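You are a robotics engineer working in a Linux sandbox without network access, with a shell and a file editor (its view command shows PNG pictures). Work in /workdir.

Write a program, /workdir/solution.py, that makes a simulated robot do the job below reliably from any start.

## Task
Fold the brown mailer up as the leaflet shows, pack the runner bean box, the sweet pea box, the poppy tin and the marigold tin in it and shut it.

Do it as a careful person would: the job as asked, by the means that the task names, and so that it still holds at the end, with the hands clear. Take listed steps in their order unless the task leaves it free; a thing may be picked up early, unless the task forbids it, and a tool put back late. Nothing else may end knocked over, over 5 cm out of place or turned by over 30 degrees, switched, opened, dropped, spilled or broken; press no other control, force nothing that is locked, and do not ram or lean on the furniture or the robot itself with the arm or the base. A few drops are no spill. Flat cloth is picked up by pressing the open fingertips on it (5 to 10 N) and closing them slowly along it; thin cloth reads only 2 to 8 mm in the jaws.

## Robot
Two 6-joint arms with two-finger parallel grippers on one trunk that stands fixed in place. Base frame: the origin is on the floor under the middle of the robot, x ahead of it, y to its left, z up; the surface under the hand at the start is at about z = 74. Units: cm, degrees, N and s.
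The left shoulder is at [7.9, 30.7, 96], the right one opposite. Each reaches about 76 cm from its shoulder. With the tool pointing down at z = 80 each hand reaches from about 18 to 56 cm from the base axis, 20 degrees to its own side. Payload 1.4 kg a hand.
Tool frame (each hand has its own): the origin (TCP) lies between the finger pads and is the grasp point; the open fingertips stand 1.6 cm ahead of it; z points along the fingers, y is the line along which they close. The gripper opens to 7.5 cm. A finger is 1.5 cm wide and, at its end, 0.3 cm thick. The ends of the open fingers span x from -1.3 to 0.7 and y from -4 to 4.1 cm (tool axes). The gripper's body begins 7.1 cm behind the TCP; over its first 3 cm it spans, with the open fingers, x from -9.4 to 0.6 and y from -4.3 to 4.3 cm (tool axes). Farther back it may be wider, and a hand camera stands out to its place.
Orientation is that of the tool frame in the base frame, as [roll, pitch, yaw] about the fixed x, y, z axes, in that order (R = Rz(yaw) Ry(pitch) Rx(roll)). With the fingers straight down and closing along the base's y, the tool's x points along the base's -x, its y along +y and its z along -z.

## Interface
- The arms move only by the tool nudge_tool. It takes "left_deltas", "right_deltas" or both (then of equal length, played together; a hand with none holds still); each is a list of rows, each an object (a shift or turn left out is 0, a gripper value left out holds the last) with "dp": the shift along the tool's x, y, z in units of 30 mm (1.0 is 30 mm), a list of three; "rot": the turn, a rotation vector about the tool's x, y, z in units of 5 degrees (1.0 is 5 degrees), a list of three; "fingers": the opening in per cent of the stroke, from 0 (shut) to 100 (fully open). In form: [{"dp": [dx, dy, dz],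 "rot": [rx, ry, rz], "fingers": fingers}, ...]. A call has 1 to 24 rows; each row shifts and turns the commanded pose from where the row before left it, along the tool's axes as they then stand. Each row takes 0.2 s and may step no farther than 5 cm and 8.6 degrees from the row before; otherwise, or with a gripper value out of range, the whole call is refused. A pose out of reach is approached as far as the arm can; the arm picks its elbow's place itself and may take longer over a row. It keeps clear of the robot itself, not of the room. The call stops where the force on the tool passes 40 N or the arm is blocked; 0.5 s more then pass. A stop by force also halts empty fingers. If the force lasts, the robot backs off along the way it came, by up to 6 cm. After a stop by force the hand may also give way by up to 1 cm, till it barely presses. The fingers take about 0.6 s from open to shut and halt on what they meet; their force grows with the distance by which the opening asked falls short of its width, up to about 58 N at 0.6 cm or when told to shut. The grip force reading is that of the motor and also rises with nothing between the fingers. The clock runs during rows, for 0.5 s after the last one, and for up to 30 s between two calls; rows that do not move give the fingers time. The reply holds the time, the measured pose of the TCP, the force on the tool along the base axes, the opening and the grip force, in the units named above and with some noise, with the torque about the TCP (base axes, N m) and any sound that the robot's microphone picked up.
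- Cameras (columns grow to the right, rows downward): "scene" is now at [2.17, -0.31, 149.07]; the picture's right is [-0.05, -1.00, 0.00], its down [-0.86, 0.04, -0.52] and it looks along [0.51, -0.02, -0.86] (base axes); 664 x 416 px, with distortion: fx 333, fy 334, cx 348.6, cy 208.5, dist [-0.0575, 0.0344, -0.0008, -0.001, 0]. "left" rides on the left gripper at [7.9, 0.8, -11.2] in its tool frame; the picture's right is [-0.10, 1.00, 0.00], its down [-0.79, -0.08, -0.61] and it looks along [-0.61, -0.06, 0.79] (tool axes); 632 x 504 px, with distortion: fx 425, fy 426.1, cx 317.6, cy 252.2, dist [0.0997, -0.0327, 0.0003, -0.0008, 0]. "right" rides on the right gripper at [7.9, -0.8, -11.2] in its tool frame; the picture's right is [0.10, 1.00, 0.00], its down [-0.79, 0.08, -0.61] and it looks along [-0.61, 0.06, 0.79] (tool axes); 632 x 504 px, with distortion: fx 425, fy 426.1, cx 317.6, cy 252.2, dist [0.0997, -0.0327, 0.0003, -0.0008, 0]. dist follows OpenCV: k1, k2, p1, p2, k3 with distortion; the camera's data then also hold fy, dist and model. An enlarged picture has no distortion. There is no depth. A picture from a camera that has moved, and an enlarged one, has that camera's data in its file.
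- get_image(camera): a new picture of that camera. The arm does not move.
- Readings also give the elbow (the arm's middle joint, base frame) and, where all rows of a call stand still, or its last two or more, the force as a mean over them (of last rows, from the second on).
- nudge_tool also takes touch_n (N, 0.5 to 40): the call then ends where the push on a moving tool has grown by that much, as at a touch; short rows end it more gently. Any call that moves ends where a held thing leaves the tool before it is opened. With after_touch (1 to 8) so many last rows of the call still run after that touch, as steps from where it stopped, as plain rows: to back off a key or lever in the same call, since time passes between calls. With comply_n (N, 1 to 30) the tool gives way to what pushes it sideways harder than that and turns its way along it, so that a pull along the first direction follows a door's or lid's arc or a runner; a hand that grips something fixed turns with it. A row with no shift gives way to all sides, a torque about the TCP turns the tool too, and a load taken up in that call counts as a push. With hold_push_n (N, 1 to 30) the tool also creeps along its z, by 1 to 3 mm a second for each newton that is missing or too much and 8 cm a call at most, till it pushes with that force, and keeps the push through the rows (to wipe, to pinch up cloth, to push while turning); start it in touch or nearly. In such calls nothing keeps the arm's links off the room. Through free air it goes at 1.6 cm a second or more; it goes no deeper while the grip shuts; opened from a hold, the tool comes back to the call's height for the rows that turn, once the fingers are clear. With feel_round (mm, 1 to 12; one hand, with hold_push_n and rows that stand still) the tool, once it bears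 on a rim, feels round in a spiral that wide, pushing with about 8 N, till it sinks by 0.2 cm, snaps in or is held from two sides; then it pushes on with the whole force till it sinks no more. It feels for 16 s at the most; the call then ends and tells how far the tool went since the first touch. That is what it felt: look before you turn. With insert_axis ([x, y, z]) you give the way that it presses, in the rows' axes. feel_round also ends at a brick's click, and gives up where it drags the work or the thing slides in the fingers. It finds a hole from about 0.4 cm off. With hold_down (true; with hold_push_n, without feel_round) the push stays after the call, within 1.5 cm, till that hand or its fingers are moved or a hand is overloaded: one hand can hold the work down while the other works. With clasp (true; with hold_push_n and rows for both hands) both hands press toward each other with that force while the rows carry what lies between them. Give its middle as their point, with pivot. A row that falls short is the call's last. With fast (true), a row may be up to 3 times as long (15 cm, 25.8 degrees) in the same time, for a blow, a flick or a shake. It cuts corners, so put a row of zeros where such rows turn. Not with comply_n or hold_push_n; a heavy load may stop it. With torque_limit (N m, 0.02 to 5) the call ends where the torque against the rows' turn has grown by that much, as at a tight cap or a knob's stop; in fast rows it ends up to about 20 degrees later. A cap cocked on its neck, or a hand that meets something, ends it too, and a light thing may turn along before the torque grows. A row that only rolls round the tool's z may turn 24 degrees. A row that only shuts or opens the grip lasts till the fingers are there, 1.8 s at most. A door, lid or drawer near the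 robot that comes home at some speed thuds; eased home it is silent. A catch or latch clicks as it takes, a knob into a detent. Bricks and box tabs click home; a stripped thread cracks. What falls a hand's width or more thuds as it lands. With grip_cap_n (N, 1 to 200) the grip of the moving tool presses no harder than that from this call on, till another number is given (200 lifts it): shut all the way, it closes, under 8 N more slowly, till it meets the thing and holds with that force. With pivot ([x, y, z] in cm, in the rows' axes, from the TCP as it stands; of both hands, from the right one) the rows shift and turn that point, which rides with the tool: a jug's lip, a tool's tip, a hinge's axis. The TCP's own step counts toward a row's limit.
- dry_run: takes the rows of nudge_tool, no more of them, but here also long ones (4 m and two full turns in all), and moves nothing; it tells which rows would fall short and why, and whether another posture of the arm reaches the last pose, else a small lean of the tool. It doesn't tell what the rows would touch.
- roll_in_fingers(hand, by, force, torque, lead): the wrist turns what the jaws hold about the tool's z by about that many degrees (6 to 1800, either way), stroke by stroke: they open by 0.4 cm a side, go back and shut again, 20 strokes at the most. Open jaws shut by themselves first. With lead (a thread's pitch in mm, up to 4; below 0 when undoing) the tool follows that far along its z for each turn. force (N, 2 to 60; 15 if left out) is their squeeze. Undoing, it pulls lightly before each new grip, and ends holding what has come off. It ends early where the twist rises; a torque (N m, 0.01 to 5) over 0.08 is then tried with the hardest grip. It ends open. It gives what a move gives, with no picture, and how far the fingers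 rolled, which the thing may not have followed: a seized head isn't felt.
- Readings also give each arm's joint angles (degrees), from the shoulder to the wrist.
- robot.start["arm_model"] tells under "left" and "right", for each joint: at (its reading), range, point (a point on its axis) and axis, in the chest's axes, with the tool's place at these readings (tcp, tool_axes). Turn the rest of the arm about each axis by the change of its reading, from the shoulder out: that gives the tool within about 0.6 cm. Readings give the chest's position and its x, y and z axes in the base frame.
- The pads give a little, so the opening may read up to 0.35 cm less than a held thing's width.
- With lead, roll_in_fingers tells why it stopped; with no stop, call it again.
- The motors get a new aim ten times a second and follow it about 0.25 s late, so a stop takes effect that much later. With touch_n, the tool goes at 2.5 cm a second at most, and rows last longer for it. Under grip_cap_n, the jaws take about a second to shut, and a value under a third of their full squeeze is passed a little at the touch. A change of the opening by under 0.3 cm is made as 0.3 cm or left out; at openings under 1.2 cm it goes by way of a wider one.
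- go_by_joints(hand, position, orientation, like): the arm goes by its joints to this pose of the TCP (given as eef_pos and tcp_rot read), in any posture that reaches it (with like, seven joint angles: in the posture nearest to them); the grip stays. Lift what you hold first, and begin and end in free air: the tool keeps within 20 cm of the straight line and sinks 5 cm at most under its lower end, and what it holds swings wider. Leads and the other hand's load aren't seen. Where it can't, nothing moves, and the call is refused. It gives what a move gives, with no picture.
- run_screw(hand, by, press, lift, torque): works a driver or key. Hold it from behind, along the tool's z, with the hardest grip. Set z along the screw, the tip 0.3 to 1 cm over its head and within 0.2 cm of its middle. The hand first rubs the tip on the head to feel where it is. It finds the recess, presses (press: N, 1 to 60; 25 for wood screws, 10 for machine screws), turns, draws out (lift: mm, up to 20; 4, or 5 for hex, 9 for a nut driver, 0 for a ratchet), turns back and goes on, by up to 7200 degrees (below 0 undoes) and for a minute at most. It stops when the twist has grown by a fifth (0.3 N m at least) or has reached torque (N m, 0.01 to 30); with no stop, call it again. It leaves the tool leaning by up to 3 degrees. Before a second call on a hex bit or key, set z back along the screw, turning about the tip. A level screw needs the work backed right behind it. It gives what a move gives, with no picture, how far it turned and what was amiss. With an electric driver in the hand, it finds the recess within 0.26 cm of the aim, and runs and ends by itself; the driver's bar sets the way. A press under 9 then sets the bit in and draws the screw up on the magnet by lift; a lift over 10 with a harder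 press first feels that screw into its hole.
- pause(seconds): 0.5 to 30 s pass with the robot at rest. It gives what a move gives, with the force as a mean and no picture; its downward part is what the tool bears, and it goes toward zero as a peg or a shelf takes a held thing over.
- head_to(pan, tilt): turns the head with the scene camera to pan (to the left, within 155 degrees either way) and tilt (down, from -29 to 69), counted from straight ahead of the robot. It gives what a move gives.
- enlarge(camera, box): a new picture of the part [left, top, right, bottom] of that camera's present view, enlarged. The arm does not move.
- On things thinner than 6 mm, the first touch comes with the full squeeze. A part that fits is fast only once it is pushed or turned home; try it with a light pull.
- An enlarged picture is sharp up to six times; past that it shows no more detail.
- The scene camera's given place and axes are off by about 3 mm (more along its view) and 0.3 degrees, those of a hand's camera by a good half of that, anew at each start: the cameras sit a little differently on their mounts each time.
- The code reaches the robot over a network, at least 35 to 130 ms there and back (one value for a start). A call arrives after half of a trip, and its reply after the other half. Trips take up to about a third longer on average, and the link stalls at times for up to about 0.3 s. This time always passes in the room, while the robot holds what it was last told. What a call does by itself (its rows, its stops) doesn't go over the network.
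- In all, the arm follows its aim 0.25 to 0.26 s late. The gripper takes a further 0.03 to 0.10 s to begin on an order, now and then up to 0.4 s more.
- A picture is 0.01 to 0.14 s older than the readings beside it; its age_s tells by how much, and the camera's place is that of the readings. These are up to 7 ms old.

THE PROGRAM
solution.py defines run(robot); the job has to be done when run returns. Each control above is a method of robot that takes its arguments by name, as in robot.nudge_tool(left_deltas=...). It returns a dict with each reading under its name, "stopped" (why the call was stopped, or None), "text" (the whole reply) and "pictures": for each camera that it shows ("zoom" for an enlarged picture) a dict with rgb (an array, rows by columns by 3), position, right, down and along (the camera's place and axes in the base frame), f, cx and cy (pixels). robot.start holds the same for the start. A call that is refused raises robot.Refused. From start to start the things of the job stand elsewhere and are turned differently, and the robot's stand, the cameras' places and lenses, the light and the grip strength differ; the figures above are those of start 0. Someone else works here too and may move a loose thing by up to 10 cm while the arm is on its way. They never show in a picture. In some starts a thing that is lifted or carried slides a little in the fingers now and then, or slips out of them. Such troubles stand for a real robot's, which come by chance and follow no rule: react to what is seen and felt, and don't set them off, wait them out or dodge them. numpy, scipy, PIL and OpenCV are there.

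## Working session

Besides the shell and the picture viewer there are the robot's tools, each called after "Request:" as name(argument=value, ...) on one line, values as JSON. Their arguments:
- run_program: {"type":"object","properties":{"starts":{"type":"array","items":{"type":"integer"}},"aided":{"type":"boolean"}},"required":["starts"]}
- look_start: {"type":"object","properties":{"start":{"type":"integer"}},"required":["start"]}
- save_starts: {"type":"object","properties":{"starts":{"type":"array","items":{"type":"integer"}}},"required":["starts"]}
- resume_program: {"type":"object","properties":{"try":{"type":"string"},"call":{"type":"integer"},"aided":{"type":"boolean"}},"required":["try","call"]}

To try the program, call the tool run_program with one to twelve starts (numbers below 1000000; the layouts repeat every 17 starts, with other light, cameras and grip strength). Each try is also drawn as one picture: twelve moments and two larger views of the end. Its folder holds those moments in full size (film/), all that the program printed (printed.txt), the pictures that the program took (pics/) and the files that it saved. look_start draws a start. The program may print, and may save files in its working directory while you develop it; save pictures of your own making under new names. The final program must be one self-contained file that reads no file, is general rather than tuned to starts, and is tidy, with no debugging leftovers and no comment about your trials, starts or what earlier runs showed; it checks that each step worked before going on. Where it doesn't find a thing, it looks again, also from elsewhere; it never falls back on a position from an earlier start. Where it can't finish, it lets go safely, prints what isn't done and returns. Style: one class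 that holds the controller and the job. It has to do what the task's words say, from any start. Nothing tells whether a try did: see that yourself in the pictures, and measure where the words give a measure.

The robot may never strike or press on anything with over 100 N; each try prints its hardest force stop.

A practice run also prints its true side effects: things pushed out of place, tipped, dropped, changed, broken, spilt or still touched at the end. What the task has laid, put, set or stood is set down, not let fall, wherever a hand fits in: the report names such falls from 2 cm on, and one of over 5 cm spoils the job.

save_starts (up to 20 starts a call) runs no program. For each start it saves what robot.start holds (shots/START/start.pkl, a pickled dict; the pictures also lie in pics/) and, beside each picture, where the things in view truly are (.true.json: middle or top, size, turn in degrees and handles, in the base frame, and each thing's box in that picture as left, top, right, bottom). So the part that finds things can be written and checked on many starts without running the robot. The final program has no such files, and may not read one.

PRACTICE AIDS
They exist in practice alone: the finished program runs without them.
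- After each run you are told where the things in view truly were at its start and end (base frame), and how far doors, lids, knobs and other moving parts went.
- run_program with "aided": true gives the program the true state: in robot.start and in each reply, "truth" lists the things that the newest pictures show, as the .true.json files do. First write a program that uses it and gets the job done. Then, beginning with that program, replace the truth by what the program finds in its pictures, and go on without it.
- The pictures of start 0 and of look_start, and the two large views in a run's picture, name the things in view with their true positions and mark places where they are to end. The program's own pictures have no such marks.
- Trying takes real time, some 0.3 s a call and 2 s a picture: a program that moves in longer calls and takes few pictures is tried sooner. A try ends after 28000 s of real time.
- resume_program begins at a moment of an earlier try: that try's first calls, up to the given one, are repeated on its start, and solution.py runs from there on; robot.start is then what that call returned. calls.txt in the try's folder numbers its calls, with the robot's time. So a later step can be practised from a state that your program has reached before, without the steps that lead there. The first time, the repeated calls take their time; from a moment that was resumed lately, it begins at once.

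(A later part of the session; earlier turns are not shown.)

View /workdir/pics/a.png

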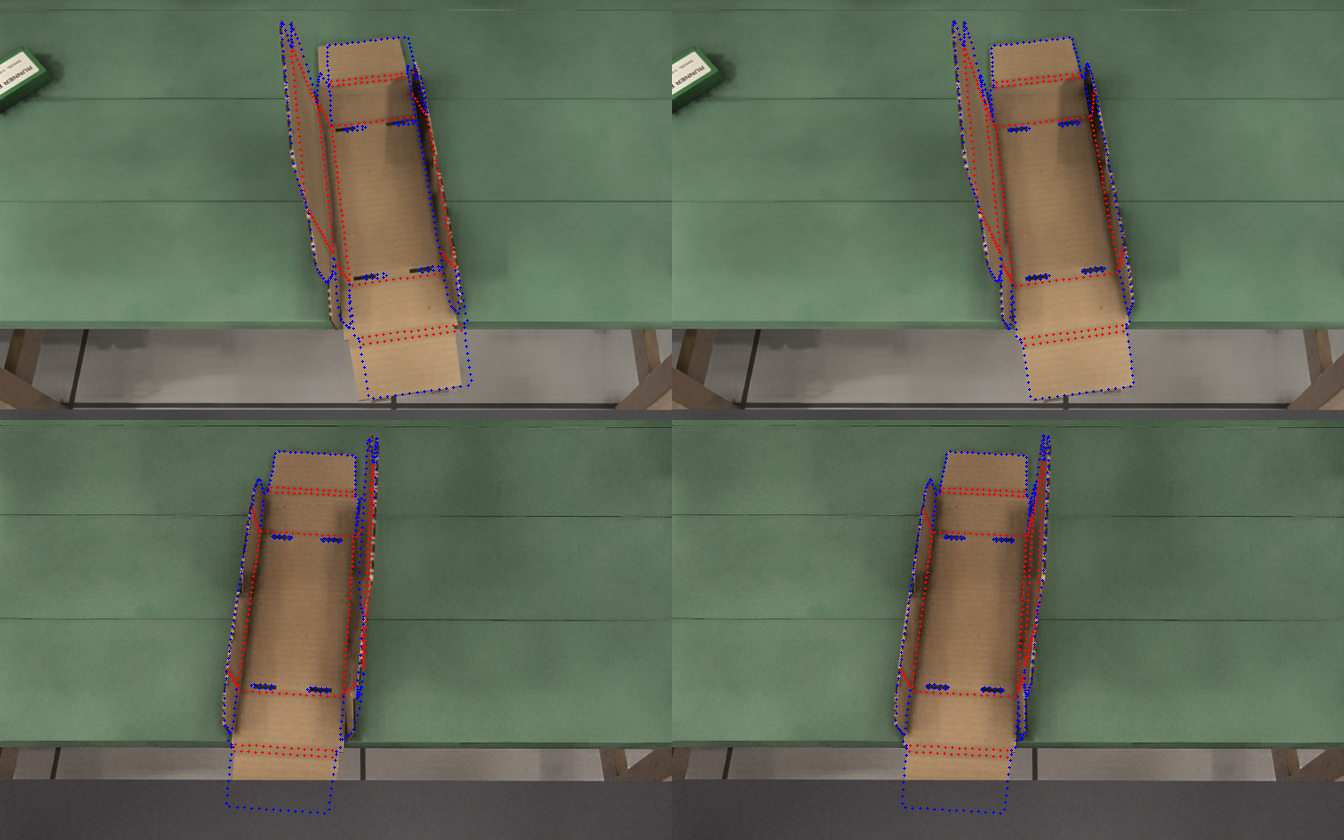

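```bash
cd /workdir && wc -l src/*.py && cat src/a_head.py src/b_motion.py
```

```text
   331 src/a_head.py
   326 src/b_motion.py
   296 src/c_vision.py
   243 src/d_packs.py
    84 src/e_slide.py
   321 src/f_fold.py
    50 src/g_pack.py
   132 src/h_lid.py
   105 src/i_job.py
    75 src/z_dev.py
  1963 total
"""Fold a roll-end mailer, pack four seed packs in it and shut it.

Lengths are in cm and angles in degrees. The mailer's own axes are u (along its
length), v (from the front wall to the lid) and w (up from the table).
"""
import re
from collections import namedtuple
from itertools import permutations, product

import cv2
import numpy as np
from scipy.ndimage import map_coordinates
from scipy.optimize import least_squares
from scipy.spatial import KDTree
from scipy.spatial.transform import Rotation

X, Y, Z = np.eye(3)
DOWN = np.diag([-1.0, 1.0, -1.0])
HANDS = ("left", "right")
OTHER = {"left": "right", "right": "left"}
SIDE = {"left": -1, "right": 1}  # sign of u on each hand's side of the mailer
TABLE = 74.0
STAND_FRONT = 15.4  # of the block that carries the arms, 6 to 16 cm over the table
CARD = 0.28

TIP = np.array([-0.25, 0.0, 1.6])  # end of the shut fingers, in tool axes
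JOINTS = [0, 1, 3, 4, 5, 6]
LINK_MASS = np.array([0.6, 1.45, 1.0, 0.45, 0.35, 1.0])
# Errors of an arm: joint zeros, mount, camera seat and sag per N m.
ERROR_MEAN = np.r_[np.zeros(18), 0.05, 0.03, 0.2, 0.35]
ERROR_SPREAD = np.r_[0.7, 0.7, 0.7, 3, 3, 3, [0.8] * 6, [0.17] * 6, 0.02, 0.03, 0.07, 0.15]
WRIST_PLAY = np.array([0, 0, 0, 0.15, 0.1, 0])
WRIST_BEND, ELBOW_BEND = 82, 38  # the most and the least that is asked of them
EASY_POSTURE = np.array([0.0, 40, 90, 30, 90, 0])
GENTLE_GRIP = 9  # N
STIFFNESS = np.array([70, 70, 70, 11, 9, 8])  # of the joints, N m per radian
# Balls (x, y, z from the fingertips, radius) that cover one finger, and the rest of the hand.
FINGER_BALLS = np.array([(0, 0, -0.8, 1.0), (-0.8, 0.3, -2.8, 1.9), (-2, 0.7, -5.5, 2.8), (-6, 0.7, -7.5, 2.6)])
HAND_BALLS = np.array([*product((-1.3, -7), (-2.5, 2.5), (-10,), (3,)), (-4.2, 0, -14, 3.6),
                       (-4.2, 0, -18, 3.6), (4, 0, -14, 1.5), (9, 0, -14, 2.6)])

HALF_BLANK = [
    (0, -10.38), (0.55, -10.53), (0.95, -10.92), (1.1, -11.45), (9.82, -11.45), (9.82, -11.27),
    (12.53, -11.05), (15, -9.66), (15, -6.35), (14.62, -5.96), (15.92, -5.82), (15.92, -5.4),
    (22.16, -5.08), (22.16, 5.08), (15.92, 5.4), (15.92, 5.82), (14.62, 5.96), (15, 6.38),
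    (15, 9.73), (12.53, 11.09), (9.82, 11.27), (9.82, 11.5), (8.98, 11.5), (8.98, 11.7),
    (9.98, 11.92), (10.97, 12.48), (11.97, 13.47), (12.96, 14.85), (13.82, 16.39), (13.82, 20.1),
    (8.98, 21.8), (8.98, 22.49), (8.47, 22.49), (8.47, 25.5), (8.2, 26.5), (7.25, 27.4),
    (6.25, 27.68), (0, 27.68)]
OUTLINE = np.array(HALF_BLANK + [(-u, v) for u, v in HALF_BLANK[-2:0:-1]])
SLOTS = [np.array([(9.2, 1.78), (9.2, 4.16), (9.65, 4.16), (9.65, 1.78)])[::a * b] * (a, b)
         for a in (1, -1) for b in (1, -1)]
# Inside corners of the outline where a fingertip can stand, and the way that each opens.
NOTCHES = [(np.array([side * u, v, 0]), np.array([side * a, b, 0])) for side in (1, -1)
           for u, v, a, b in ((11.4, 11.9, 0.96, 0.28), (15.6, 6.4, 0.7, 0.7),
                              (15.6, -6.4, 0.7, -0.7), (9.1, 22.7, 0.7, 0.7))]
HUB = np.array([0, 5.5, 0])  # the middle of the whole blank
TABLE_HUE = np.array([-0.24, 0.22])  # log(R/G), log(G/B)

# Each panel's parent, a point on its crease, the way that it extends from there, and its
# corners in the flat blank. Of those in the middle only the half at +u is listed.
MIDDLE_PANELS = {
    "floor": (None, None, None, [(10.08, -5.65), (10.08, 5.65)]),
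    "front": ("floor", (0, -5.65), (0, -1), [(9.82, -11.45), (9.82, -5.65)]),
    "back": ("floor", (0, 5.65), (0, 1), [(9.82, 5.65), (9.82, 11.46)]),
    "lid": ("back", (0, 11.46), (0, 1), [(8.98, 11.46), (8.98, 22.46)]),
    "flap": ("lid", (0, 22.46), (0, 1),
             [(8.47, 22.46), (8.47, 25.5), (8.2, 26.5), (7.25, 27.4), (6.25, 27.68)])}
SIDE_PANELS = {
    "front ear": ("front", (9.75, 0), (1, 0), [(9.75, -11.27), (12.53, -11.05), (15, -9.66),
                                              (15, -6.35), (14.62, -5.96), (9.75, -5.96)]),
    "back ear": ("back", (9.75, 0), (1, 0), [(9.75, 5.96), (14.62, 5.96), (15, 6.38),
                                            (15, 9.73), (12.53, 11.09), (9.75, 11.27)]),
    "wing": ("lid", (8.95, 0), (1, 0), [(8.95, 11.7), (9.98, 11.92), (10.97, 12.48), (11.97, 13.47),
                                       (12.96, 14.85), (13.82, 16.39), (13.82, 20.1), (8.95, 21.8)]),
    "outer": ("floor", (10.08, 0), (1, 0), [(10.08, -5.82), (15.9, -5.82), (15.9, 5.82), (10.08, 5.82)]),
    "top": ("outer", (15.9, 0), (1, 0), [(15.9, -5.4), (16.57, -5.37), (16.57, 5.37), (15.9, 5.4)]),
    "inner": ("top", (16.57, 0), (1, 0), [(16.57, -5.37), (22.16, -5.08), (22.16, 5.08), (16.57, 5.37)])}
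Panel = namedtuple("Panel", "parent crease way corners")
PANELS = {name: Panel(parent, crease, way, np.array(half + [(-u, v) for u, v in half[::-1]]))
          for name, (parent, crease, way, half) in MIDDLE_PANELS.items()}
PANELS.update({
    f"{hand} {name}": Panel(parent if parent in MIDDLE_PANELS else f"{hand} {parent}",
                            (side * crease[0], 0), (side, 0), np.array(corners[::side]) * (side, 1))
    for hand, side in SIDE.items() for name, (parent, crease, _, corners) in SIDE_PANELS.items()})

# Where the mailer stands, and how far each panel is folded (for the floor: tipped).
State = namedtuple("State", "origin axes angles")
LOCKED_SIDE = {"outer": 90, "top": 86, "inner": 93, "front ear": 90, "back ear": 90}

# Each seed pack's size and hue, and the side of the mailer that it goes to.
Kind = namedtuple("Kind", "size hue side")
PACKS = {"runner bean box": Kind((8.5, 5.2, 2.0), (-0.54, 0.51), -1),
         "sweet pea box": Kind((7.5, 4.8, 1.8), (0.37, -0.62), 1),
         "poppy tin": Kind((6.2, 4.2, 1.7), (1.05, 0.1), -1),
         "marigold tin": Kind((6.2, 4.2, 1.7), (0.55, 0.8), 1)}
# A pack as it lies: the middle of its underside, its axes, and its size along them.
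Pack = namedtuple("Pack", "foot axes size")
# A hand's hold on a pack: the fingertips' place and axes in the pack's axes, and its width there.
Grasp = namedtuple("Grasp", "hand tip axes width")

# Where the fingertips are to be, how far open, and the force (N) that they are to exert.
Waypoint = namedtuple("Waypoint", "tip axes opening push", defaults=(None, None, np.zeros(3)))


class Unfinished(Exception):
    """A step of the job could not be done."""


class Interrupted(Unfinished):
    """A try at a step went wrong on the way; after a new look it may be made again."""


def vec(*values):
    return np.array(values, float)


def unit(v):
    return np.asarray(v, float) / np.linalg.norm(v)


def sin(degrees):
    return np.sin(np.radians(degrees))


def cos(degrees):
    return np.cos(np.radians(degrees))


def wrap(degrees, period=360):
    return (degrees + period / 2) % period - period / 2


def turn(axis, degrees=1.0):
    """Rotation matrix about a unit axis, or for a rotation vector in degrees."""
    return cv2.Rodrigues(np.radians(np.asarray(axis, float) * degrees))[0]


def turn_of(matrix):
    """Rotation vector, in degrees."""
    return Rotation.from_matrix(matrix).as_rotvec(degrees=True)


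def frame(z, x):
    """Tool axes with the fingers along z and the camera's side toward x."""
    z = unit(z)
    x = unit(x - np.dot(x, z) * z)
    return np.column_stack([x, np.cross(z, x), z])


def locked_side(hand):
    """The angles that are fixed once the walls on this hand's side are locked."""
    return {"front": 89, "back": 89.5, **{f"{hand} {part}": angle for part, angle in LOCKED_SIDE.items()}}


def folded(angles):
    """For each panel, the rotation and shift that take it from the flat blank to its place."""
    tipped = turn(X, -angles.get("floor", 0))  # about the back crease
    poses = {"floor": (tipped, CARD / 2 * Z + 5.65 * (Y - tipped[:, 1]))}
    for name, (parent, crease, way, _) in PANELS.items():
        if parent:
            rotation, shift = poses[parent]
            bent = rotation @ turn((way[1], -way[0], 0), angles.get(name, 0))
            poses[name] = bent, shift + (rotation - bent)[:, :2] @ crease
    return poses


def panel_points(corners, gap=1.5):
    """Points that cover a panel."""
    grid = np.array([*product(*map(np.arange, corners.min(0), corners.max(0), (gap, gap)))])
    return np.vstack([corners, along_edges(corners, gap)[0].reshape(-1, 2), grid[depth_in(corners, grid) > 0.5]])


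def camera_pose(picture):
    return picture["position"], np.column_stack([picture[k] for k in ("right", "down", "along")])


def posed(picture, position, axes):
    return dict(picture, position=position, right=axes[:, 0], down=axes[:, 1], along=axes[:, 2])


def project(picture, points):
    """Pixels of points; those far outside the view come out negative."""
    d = np.asarray(points, float) - picture["position"]
    depth = d @ picture["along"]
    ahead = depth > 0.55 * np.linalg.norm(d, axis=-1)
    depth = np.where(ahead, depth, 1.0)
    x, y = d @ picture["right"] / depth, d @ picture["down"] / depth
    if "dist" in picture:
        k1, k2, p1, p2, k3 = picture["dist"]
        r2 = x * x + y * y
        gain = 1 + r2 * (k1 + r2 * (k2 + r2 * k3))
        x, y = (x * gain + 2 * p1 * x * y + p2 * (r2 + 2 * x * x),
                y * gain + 2 * p2 * x * y + p1 * (r2 + 2 * y * y))
    pixels = np.stack([picture["f"] * x + picture["cx"],
                       picture.get("fy", picture["f"]) * y + picture["cy"]], -1)
    return np.where(ahead[..., None], pixels, -99.0)


def in_view(picture, pixels, border=0):
    height, width = picture["rgb"].shape[:2]
    return np.all((pixels > border) & (pixels < vec(width, height) - 1 - border), axis=-1)


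def sample(image, pixels):
    """Values of an image on a grid of pixels."""
    pixels = pixels.astype(np.float32)
    return cv2.remap(np.asarray(image, np.float32), pixels[..., 0], pixels[..., 1], cv2.INTER_LINEAR)


def depth_in(polygon, points):
    """How far points lie inside a convex counter-clockwise polygon; negative outside."""
    edges = np.roll(polygon, -1, 0) - polygon
    inward = edges[:, ::-1] * (-1, 1) / np.linalg.norm(edges, axis=1)[:, None]
    return np.min(np.asarray(points)[..., :2] @ inward.T - np.sum(polygon * inward, axis=1), axis=-1)


def hand_hull(opening):
    """Outermost points of the fingers, the gripper's body and the camera, from the fingertips."""
    fingers = [(x, side * (opening / 2 + thick), z) for side in (-1, 1)
               for z, thick, back in ((0, 0.3, -0.6), (-2.6, 0.9, -2.8), (-5.6, 2.3, -5.8))
               for x in (back, 0.85)]
    return np.array(fingers + [*product((-9.2, -4, 0.9), (-4.3, 0, 4.3), (-8.7,)),
                               *product((10.6,), (-2, 2), (-12.3, -15.5))])


def hover(point):
    """Where the fingertips wait, a little short of a waypoint."""
    return point.tip - 4 * point.axes[:, 2] + 1.2 * Z


def along_edges(polygon, gap=0.4):
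    """Points along a counter-clockwise polygon, and the outward normals there."""
    points, normals = [], []
    for a, b in zip(polygon, np.roll(polygon, -1, 0)):
        length = np.linalg.norm(b - a)
        count = int(length / gap + 0.2)
        for k in range(count):
            points.append(a + (b - a) * (k + 0.5) / count)
            normals.append(vec(b[1] - a[1], a[0] - b[0]) / length)
    return np.array(points), np.array(normals)


def blank_model():
    """A map of the panels in the flat blank (10 cells a cm), their corners, and points on their edges.

    A corner is (panel, u, v, w). An edge point has its direction too, and 1 if it is a cut edge.
    """
    cells, corners, edges = np.full((600, 600), 255, np.uint8), [], []
    for k, panel in enumerate(PANELS.values()):
        cv2.fillConvexPoly(cells, np.round(10 * panel.corners + 300).astype(np.int32), k)
        corners += [(k, *corner, w) for corner in panel.corners for w in (-CARD / 2, CARD / 2)]
        for point, normal in zip(*along_edges(panel.corners, 0.7)):
            cut = all(depth_in(other.corners, point + 0.08 * normal) < 0 for other in PANELS.values())
            if cut or normal @ (panel.way or (0, 0)) < -0.999:
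                edges.append((k, *point, 0, -normal[1], normal[0], 0, cut))
    edges += [(0, *point, 0, -normal[1], normal[0], 0, 1) for slot in SLOTS for point, normal in zip(*along_edges(slot, 0.55))]
    return cells, np.array(corners), np.array(edges)


PANEL_MAP, CORNERS, EDGES = blank_model()


def panel_poses(state):
    """Rotations and shifts that take the panels from the flat blank into the room."""
    rotations, shifts = map(np.array, zip(*folded(state.angles).values()))
    return state.axes @ rotations, state.origin + shifts @ state.axes.T


def placed(poses, points):
    """Points of the flat blank, each with its panel's number in front, in the room."""
    panels = points[:, 0].astype(int)
    return np.einsum("nij,nj->ni", poses[0][panels], points[:, 1:4]) + poses[1][panels]


def silhouette(picture, poses):
    pixels = np.round(16 * project(picture, placed(poses, CORNERS))).astype(np.int32)
    shape = np.zeros(picture["rgb"].shape[:2], np.uint8)
    for corners in np.split(pixels, 1 + np.flatnonzero(np.diff(CORNERS[:, 0]))):
        cv2.fillConvexPoly(shape, cv2.convexHull(corners), 1, shift=4)
    return shape


def in_sight(picture, poses, points):
    """Which points no panel hides from the camera."""
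    rotations, shifts = poses
    eye = np.einsum("ki,kij->kj", picture["position"] - shifts, rotations)[:, None]
    local = (points - shifts[:, None]) @ rotations
    part = local[..., 2] / (local[..., 2] - eye[..., 2])
    cells = np.clip(10 * (local + part[..., None] * (eye - local)) + 300.5, 0, 599).astype(int)
    crossed = PANEL_MAP[cells[..., 1], cells[..., 0]] == np.arange(len(eye))[:, None]
    return ~np.any(crossed & (part > 0.004), axis=0)


def crowding(places, x, y, size, weight):
    """How many edges lie on one another at each edge point of a picture; they share their credit."""
    i, j = KDTree(places).query_pairs(0.75, output_type="ndarray").T
    i, j = np.r_[i, j], np.r_[j, i]
    dx, dy = (places[i] - places[j]).T
    near = (np.maximum(1 - np.abs(dx * x[i] + dy * y[i]) / 0.7, 0)
            * np.maximum(1 - np.abs(dx * y[i] - dy * x[i]) / 0.4, 0))
    return np.maximum((size + np.bincount(i, near * size[j], len(size))) / (0.7 * weight), 1)


def likeness(picture, evidence):
    """A function that tells how well a state of the mailer fits a picture's colours and edges."""
    level = cv2.GaussianBlur(np.log(picture["rgb"][..., 0].astype(np.float32) + 12), (0, 0), 0.8)
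    dy, dx = np.gradient(level)
    slopes = cv2.GaussianBlur(np.dstack([dy * dy, -2 * dx * dy, dx * dx]), (0, 0), 1.3)
    scale = picture["f"] / 80  # pixels to a cm
    onward = EDGES[:, :4] + np.pad(0.35 * EDGES[:, 4:7], ((0, 0), (1, 0)))
    contrast, weight = np.where(EDGES[:, 7], [[0.06], [1.0]], [[0.025], [0.4]])
< truncated lines 325-396 >
...ss is None else guess
        for _ in range(40):
            now, now_axes, points, joint_axes = self.forward(hand, angles)
            miss = np.r_[tcp - now, 15 * cv2.Rodrigues(axes @ now_axes.T)[0].ravel()]
            if np.linalg.norm(miss) < 0.01:
                low, high = chain["range"].T
                return angles, min(np.min(angles - low), np.min(high - angles))
            jacobian = np.vstack([np.cross(joint_axes, now - points).T, 15 * joint_axes.T])
            step = np.degrees(np.linalg.solve(jacobian.T @ jacobian + (0.3 + miss @ miss) * np.eye(6),
                                              jacobian.T @ miss))
            angles = angles + step * min(1, 25 / np.abs(step).max())
            angles[2] = max(angles[2], 1)
        return angles, -10 * np.linalg.norm(miss)

    def gravity_torques(self, hand, angles):
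        tcp, axes, points, joint_axes = self.forward(hand, angles)
        centres = np.vstack([points[0], (points[1:4] + points[2:5]) / 2,
                             tcp + axes @ (-4.4, 0, -16.6), tcp + axes @ (-4, 0, -8.5)])
        moments = [LINK_MASS[j:] @ (centres[j:] - points[j]) for j in range(6)]
        return 0.0981 * np.sum(np.cross(moments, -Z) * joint_axes, axis=1)

    def true_pose(self, hand, angles, errors=None, torques=None):
        """Where the TCP truly is at these joint readings."""
        errors = self.errors[hand] if errors is None else errors
        torques = self.gravity_torques(hand, angles) if torques is None else torques
        sag = np.r_[0, errors[18:], 0] * torques + WRIST_PLAY * np.tanh(torques / 0.05)
        tcp, axes, points, _ = self.forward(hand, angles + errors[:6] + sag)
        mount = turn(errors[9:12])
        return points[0] + errors[6:9] + mount @ (tcp - points[0]), mount @ axes

    def true_camera(self, hand, tcp, axes, errors=None):
        errors = self.errors[hand] if errors is None else errors
        position, view = self.camera_seat[hand]
        return tcp + axes @ (position + errors[12:15]), axes @ turn(errors[15:18]) @ view

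    def reading(self, hand):
        return (np.array(self.reply[hand + "_eef_pos"]),
                Rotation.from_euler("xyz", self.reply[hand + "_tcp_rot"], degrees=True).as_matrix())

    def joints(self, hand, pose=None):
        """Joint angles at a pose as it is read (the present one by default)."""
        guess = np.array(self.reply[hand + "_joint angles"])[JOINTS]
        return self.inverse(hand, *(pose or self.reading(hand)), guess)[0]

    def tip(self, hand, pose=None):
        """True place of the fingertips' middle, and the true tool axes."""
        tcp, axes = self.true_pose(hand, self.joints(hand, pose))
        return tcp + axes @ TIP, axes

    def jacobian(self, hand, angles):
        """How the tip moves with the joints, in m per radian."""
        tcp, axes, points, joint_axes = self.forward(hand, angles)
        return np.cross(joint_axes, tcp + axes @ TIP - points).T / 100

    def order_for(self, hand, tip, axes, push, angles):
        """The pose to command so that the tip truly gets there and pushes with that force.

        Where the wrist would bend or the elbow stretch too far, the hand leans as much as it must.
        """
        for _ in range(15):
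            read, read_axes, _, joint_axes = self.forward(hand, angles)
            tcp, true_axes = self.true_pose(hand, angles)
            order = tip - axes @ TIP + read - tcp, read_axes @ true_axes.T @ axes
            before, solved = angles, self.inverse(hand, *order, angles)[0]
            if solved[2] > ELBOW_BEND / 2:
                angles = solved
            lean = (0.6 * (solved[3] - np.clip(solved[3], -WRIST_BEND, WRIST_BEND))
                    + 0.12 * max(ELBOW_BEND - solved[2], 0))
            if abs(lean) > 0.4:
                axes = turn(joint_axes[3], -np.clip(lean, -4, 4)) @ axes
            elif np.abs(angles - before).max() < 1:
                break
        if push.any():
            give = np.degrees(push @ self.jacobian(hand, angles) / STIFFNESS)
            limits = self.chain[hand]["range"] + (1.5, -1.5)
            order = self.forward(hand, np.clip(angles + give, *limits.T))[:2]
        return order, angles

    # ----- Motion -----

    def rows_through(self, ways, step, swing):
        """Cut the hands' waypoints into rows that they play together, slowing down toward the table."""
        rows = {hand: [] for hand in ways}
        last = {hand: self.aim[hand] for hand in ways}
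        for k in range(max(len(way) for way in ways.values())):
            legs, count = {}, 1
            for hand, way in ways.items():
                start, goal = last[hand], Waypoint(*way[min(k, len(way) - 1)])
                last[hand] = goal = goal._replace(
                    tip=start.tip if goal.tip is None else np.array(goal.tip, float),
                    axes=start.axes if goal.axes is None else goal.axes)
                spin = turn_of(start.axes.T @ goal.axes)
                legs[hand] = start, goal, spin
                count = max(count, int(np.linalg.norm(goal.tip - start.tip) / step + 0.999),
                            int(np.linalg.norm(goal.push - start.push) / 3 + 0.999),
                            int(np.linalg.norm(spin) / swing + 0.999))
            part = 0
            while part < 1:
                stride = 1 / count
                for start, goal, _ in legs.values():
                    sink = max(start.tip[2] - goal.tip[2], 1e-6)
                    stride = min(stride, max(0.4 * (start.tip[2] - part * sink - TABLE), 0.6) / sink)
                part = part + stride if part + stride < 0.999 else 1
                for hand, (start, goal, spin) in legs.items():
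                    opening = goal.opening
                    if opening is not None and start.opening is not None:
                        opening = start.opening + part * (opening - start.opening)
                    rows[hand].append(Waypoint(
                        start.tip + part * (goal.tip - start.tip), start.axes @ turn(spin, part),
                        opening, start.push + part * (goal.push - start.push)))
        return rows

    def move(self, ways, step=4.0, swing=8.0, carrying=False, **options):
        """Play waypoints for one hand or both. False if the move was cut short.

        Card that snaps away from the fingers stops a call; unless carrying, the move goes on.
        """
        rows = self.rows_through(ways, step, swing)
        total = len(next(iter(rows.values())))
        for first in range(0, total, 24):
            deltas = {hand + "_deltas": self.deltas(hand, rows[hand][first:first + 24])
                      for hand in rows}
            self.reply = self.robot.nudge_tool(**deltas, **options)
            self.trace(deltas)
            text = self.reply["text"]
            self.clicks += "".join(re.findall("heard:.*", text)).count("click")
            if self.reply["stopped"] or "out of reach" in text:
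                aims, self.astray = dict(self.aim), True
                for hand in HANDS:
                    self.command[hand] = self.reading(hand)
                    self.aim[hand] = Waypoint(*self.tip(hand))
                slipped = re.search(r"row (\d+).*held thing left", text)
                if carrying or not slipped:
                    return False
                done = first + int(slipped[1]) - 1
                rest = {hand: rows[hand][done:] if hand in rows else [aims[hand]] for hand in HANDS}
                return self.move(rest, step, swing, **options)
        return True

    def go(self, ways, **options):
        """A move that has to run to its end."""
        if not self.move(ways, **options):
            raise Interrupted("a move was cut short")

    def deltas(self, hand, rows):
        """The rows as steps from the commanded pose."""
        angles, steps = self.joints(hand, self.command[hand]), []
        for row in rows:
            (last, last_axes), aim = self.command[hand], self.aim[hand]
            shift, spin = np.zeros(3), np.zeros(3)
            if not all(np.allclose(row[k], aim[k]) for k in (0, 1, 3)):
                (order, axes), angles = self.order_for(hand, row.tip, row.axes, row.push, angles)
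                shift, spin = last_axes.T @ (order - last), turn_of(last_axes.T @ axes)
                shift *= min(1, 4.9 / max(np.linalg.norm(shift), 1e-9))
                spin *= min(1, 8.5 / max(np.linalg.norm(spin), 1e-9))
            steps.append({"dp": (shift / 3).tolist(), "rot": (spin / 5).tolist()})
            if row.opening is not None:
                steps[-1]["fingers"] = float(np.clip(row.opening / 7.5 * 100, 0, 100))
            self.command[hand] = last + last_axes @ shift, last_axes @ turn(spin)
            self.aim[hand] = row if row.opening is not None else row._replace(opening=aim.opening)
        return steps

    def lag(self, hand):
        """How far the tip stays from its aim: the push that it gives, as by a spring."""
        return self.tip(hand)[0] - self.aim[hand][0]

    def gap(self, hand):
        return self.reply[hand + "_finger_gap"]

    def arm_balls(self, hand, angles, opening):
        """Centres and radii of balls that cover the hand, the wrist and the forearm."""
        tcp, axes, points, _ = self.forward(hand, angles + self.errors[hand][:6])
        finger = FINGER_BALLS + (0, opening / 2, 0, 0)
        balls = np.vstack([finger, finger * (1, -1, 1, 1), HAND_BALLS])
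        centres = tcp + (balls[:, :3] + TIP) @ axes.T
        motor = points[4] + 0.6 * (points[4] - tcp - axes @ (-4.4, 0, -16.6))
        return (np.vstack([centres, motor, (motor + points[3]) / 2, np.linspace(points[3], points[2], 6)[:3]]),
                np.r_[balls[:, 3], 4, 4.2, 4.2, 4.2, 4.2])

    def card_points(self):
        """Points that cover the mailer as it now stands."""
        return self.origin + np.vstack([panel_points(PANELS[name].corners) @ rotation[:, :2].T + shift
                                        for name, (rotation, shift) in folded(self.angles).items()]) @ self.axes.T

    def obstacles(self, hand):
        """Points on the mailer, on the packs and round the other arm."""
        points = [self.card_points()] + [pack.foot + pack.size * (a, b, 1) @ pack.axes.T
                                         for pack in self.packs.values() for a, b in product((-0.5, 0, 0.5), repeat=2)]
        other = OTHER[hand]
        centres, radii = self.arm_balls(other, self.joints(other), self.gap(other))
        points += [centres + (radii[:, None] + 1) * way for way in (X, -X, Y, -Y, Z, -Z)]
        return KDTree(np.vstack(points))

    def clearance(self, hand, angles, opening, obstacles):
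        """How far the arm stays from the things, the table, the stand and what is beside the table."""
        centres, radii = self.arm_balls(hand, angles, opening)
        x, y, z = centres.T
        distances = (obstacles.query(centres)[0], z - TABLE, 1 - depth_in(self.leaflet, centres),
                     np.hypot(np.maximum(x - STAND_FRONT, 0), np.maximum(np.abs(z - 85) - 5.5, 0)),
                     6 + y - self.top[:, 1].min(), 6 + self.top[:, 1].max() - y)
        return np.min(distances - radii)

    def route(self, hand, first, last, opening):
        """Joint angles on a way between two postures that gives the obstacles a wide berth."""
        def leg(a, b):
            return np.linspace(a, b, int(np.abs((b - a) * (1.5, 1.5, 1.5, 1, 1, 0.7)).max() / 7) + 2)[1:]

        if self.origin is None:
            return leg(first, last)
        obstacles, rng = self.obstacles(hand), np.random.default_rng(0)
        ends = [self.clearance(hand, angles, opening, obstacles) for angles in (first, last)]
        low, high = (self.chain[hand]["range"] + (8, -8)).T
        best, least = None, np.inf
        for spread in np.r_[0, np.linspace(3, 22, 250)]:
            via = first + rng.uniform(0.15, 0.85, 6 if spread else 1) * (last - first)
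            via = np.clip(via + spread * rng.normal(size=6), low, high)
            path = np.vstack([leg(first, via), leg(via, last)])
            cost = 0.01 * len(path)
            for k, angles in enumerate(path[:-1]):
                wanted = min(3.5, ends[0] + 0.5 * k, ends[1] + 0.5 * (len(path) - 2 - k))
                cost += max(wanted - self.clearance(hand, angles, opening, obstacles), 0) ** 2
                if cost > least:
                    break
            if cost < least:
                best, least = path, cost
                if cost < 0.01 * len(path) + 0.1:
                    break
        self.dev_route(hand, spread, best, least, ends)
        return best

    def way_to(self, hand, tip, axes, opening=None):
        """Waypoints that take a free hand to a pose by its joints, never below both its ends."""
        last = self.order_for(hand, tip, axes, np.zeros(3), EASY_POSTURE)[1]
        path = self.route(hand, self.joints(hand, self.command[hand]), last, max(self.gap(hand), opening or 0))
        floor, way = min(self.aim[hand].tip[2], tip[2]), []
        for angles in path[:-1]:
            tcp, turned = self.true_pose(hand, angles)
            way.append(Waypoint(np.maximum(tcp + turned @ TIP, (-np.inf, -np.inf, floor)), turned, opening))
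        return way + [Waypoint(tip, axes, opening)]

    def park(self):
        """Draw the hands up and take them out of the scene camera's view."""
        places = {hand: vec(26, -46 * SIDE[hand], 96) for hand in HANDS}
        for _ in range(3):
            ways = {hand: [(np.r_[aim.tip[:2], TABLE + 7], None)]
                    for hand, aim in self.aim.items() if aim.tip[2] < TABLE + 5}
            if ways:
                self.move(ways)
            ways = {hand: self.way_to(hand, place, DOWN) for hand, place in places.items()
                    if np.linalg.norm(self.aim[hand].tip - place) > 2}
            if not ways or self.move(ways, step=4.8):
                break
            self.let_go()
        for hand in HANDS if self.astray else ():
            self.command[hand] = places[hand] + Z, DOWN
            self.reply = self.robot.go_by_joints(
                hand=hand, position=self.command[hand][0].tolist(), orientation=[180, 0, 180])
            self.aim[hand] = Waypoint(*self.tip(hand, self.command[hand]))
        self.astray = False

    def let_go(self):
        """Open the fingers that hold something, and draw both hands back the way that they point."""
        ways = {}
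        for hand in HANDS:
            (tip, axes), gap = self.tip(hand), self.gap(hand)
            held = gap > 0.1 and self.reply[hand + "_gripper_force"] > 3
            opening = min(gap + 2 * held, 7.5)
            ways[hand] = [(tip, axes, opening)] * 3 + [(tip - 9 * axes[:, 2] + Z, axes)]
        self.move(ways, step=1.5, grip_cap_n=200)

    def at(self, u, v, w=0.0):
        """A point given in the mailer's axes."""
        return self.origin + self.axes @ vec(u, v, w)
```

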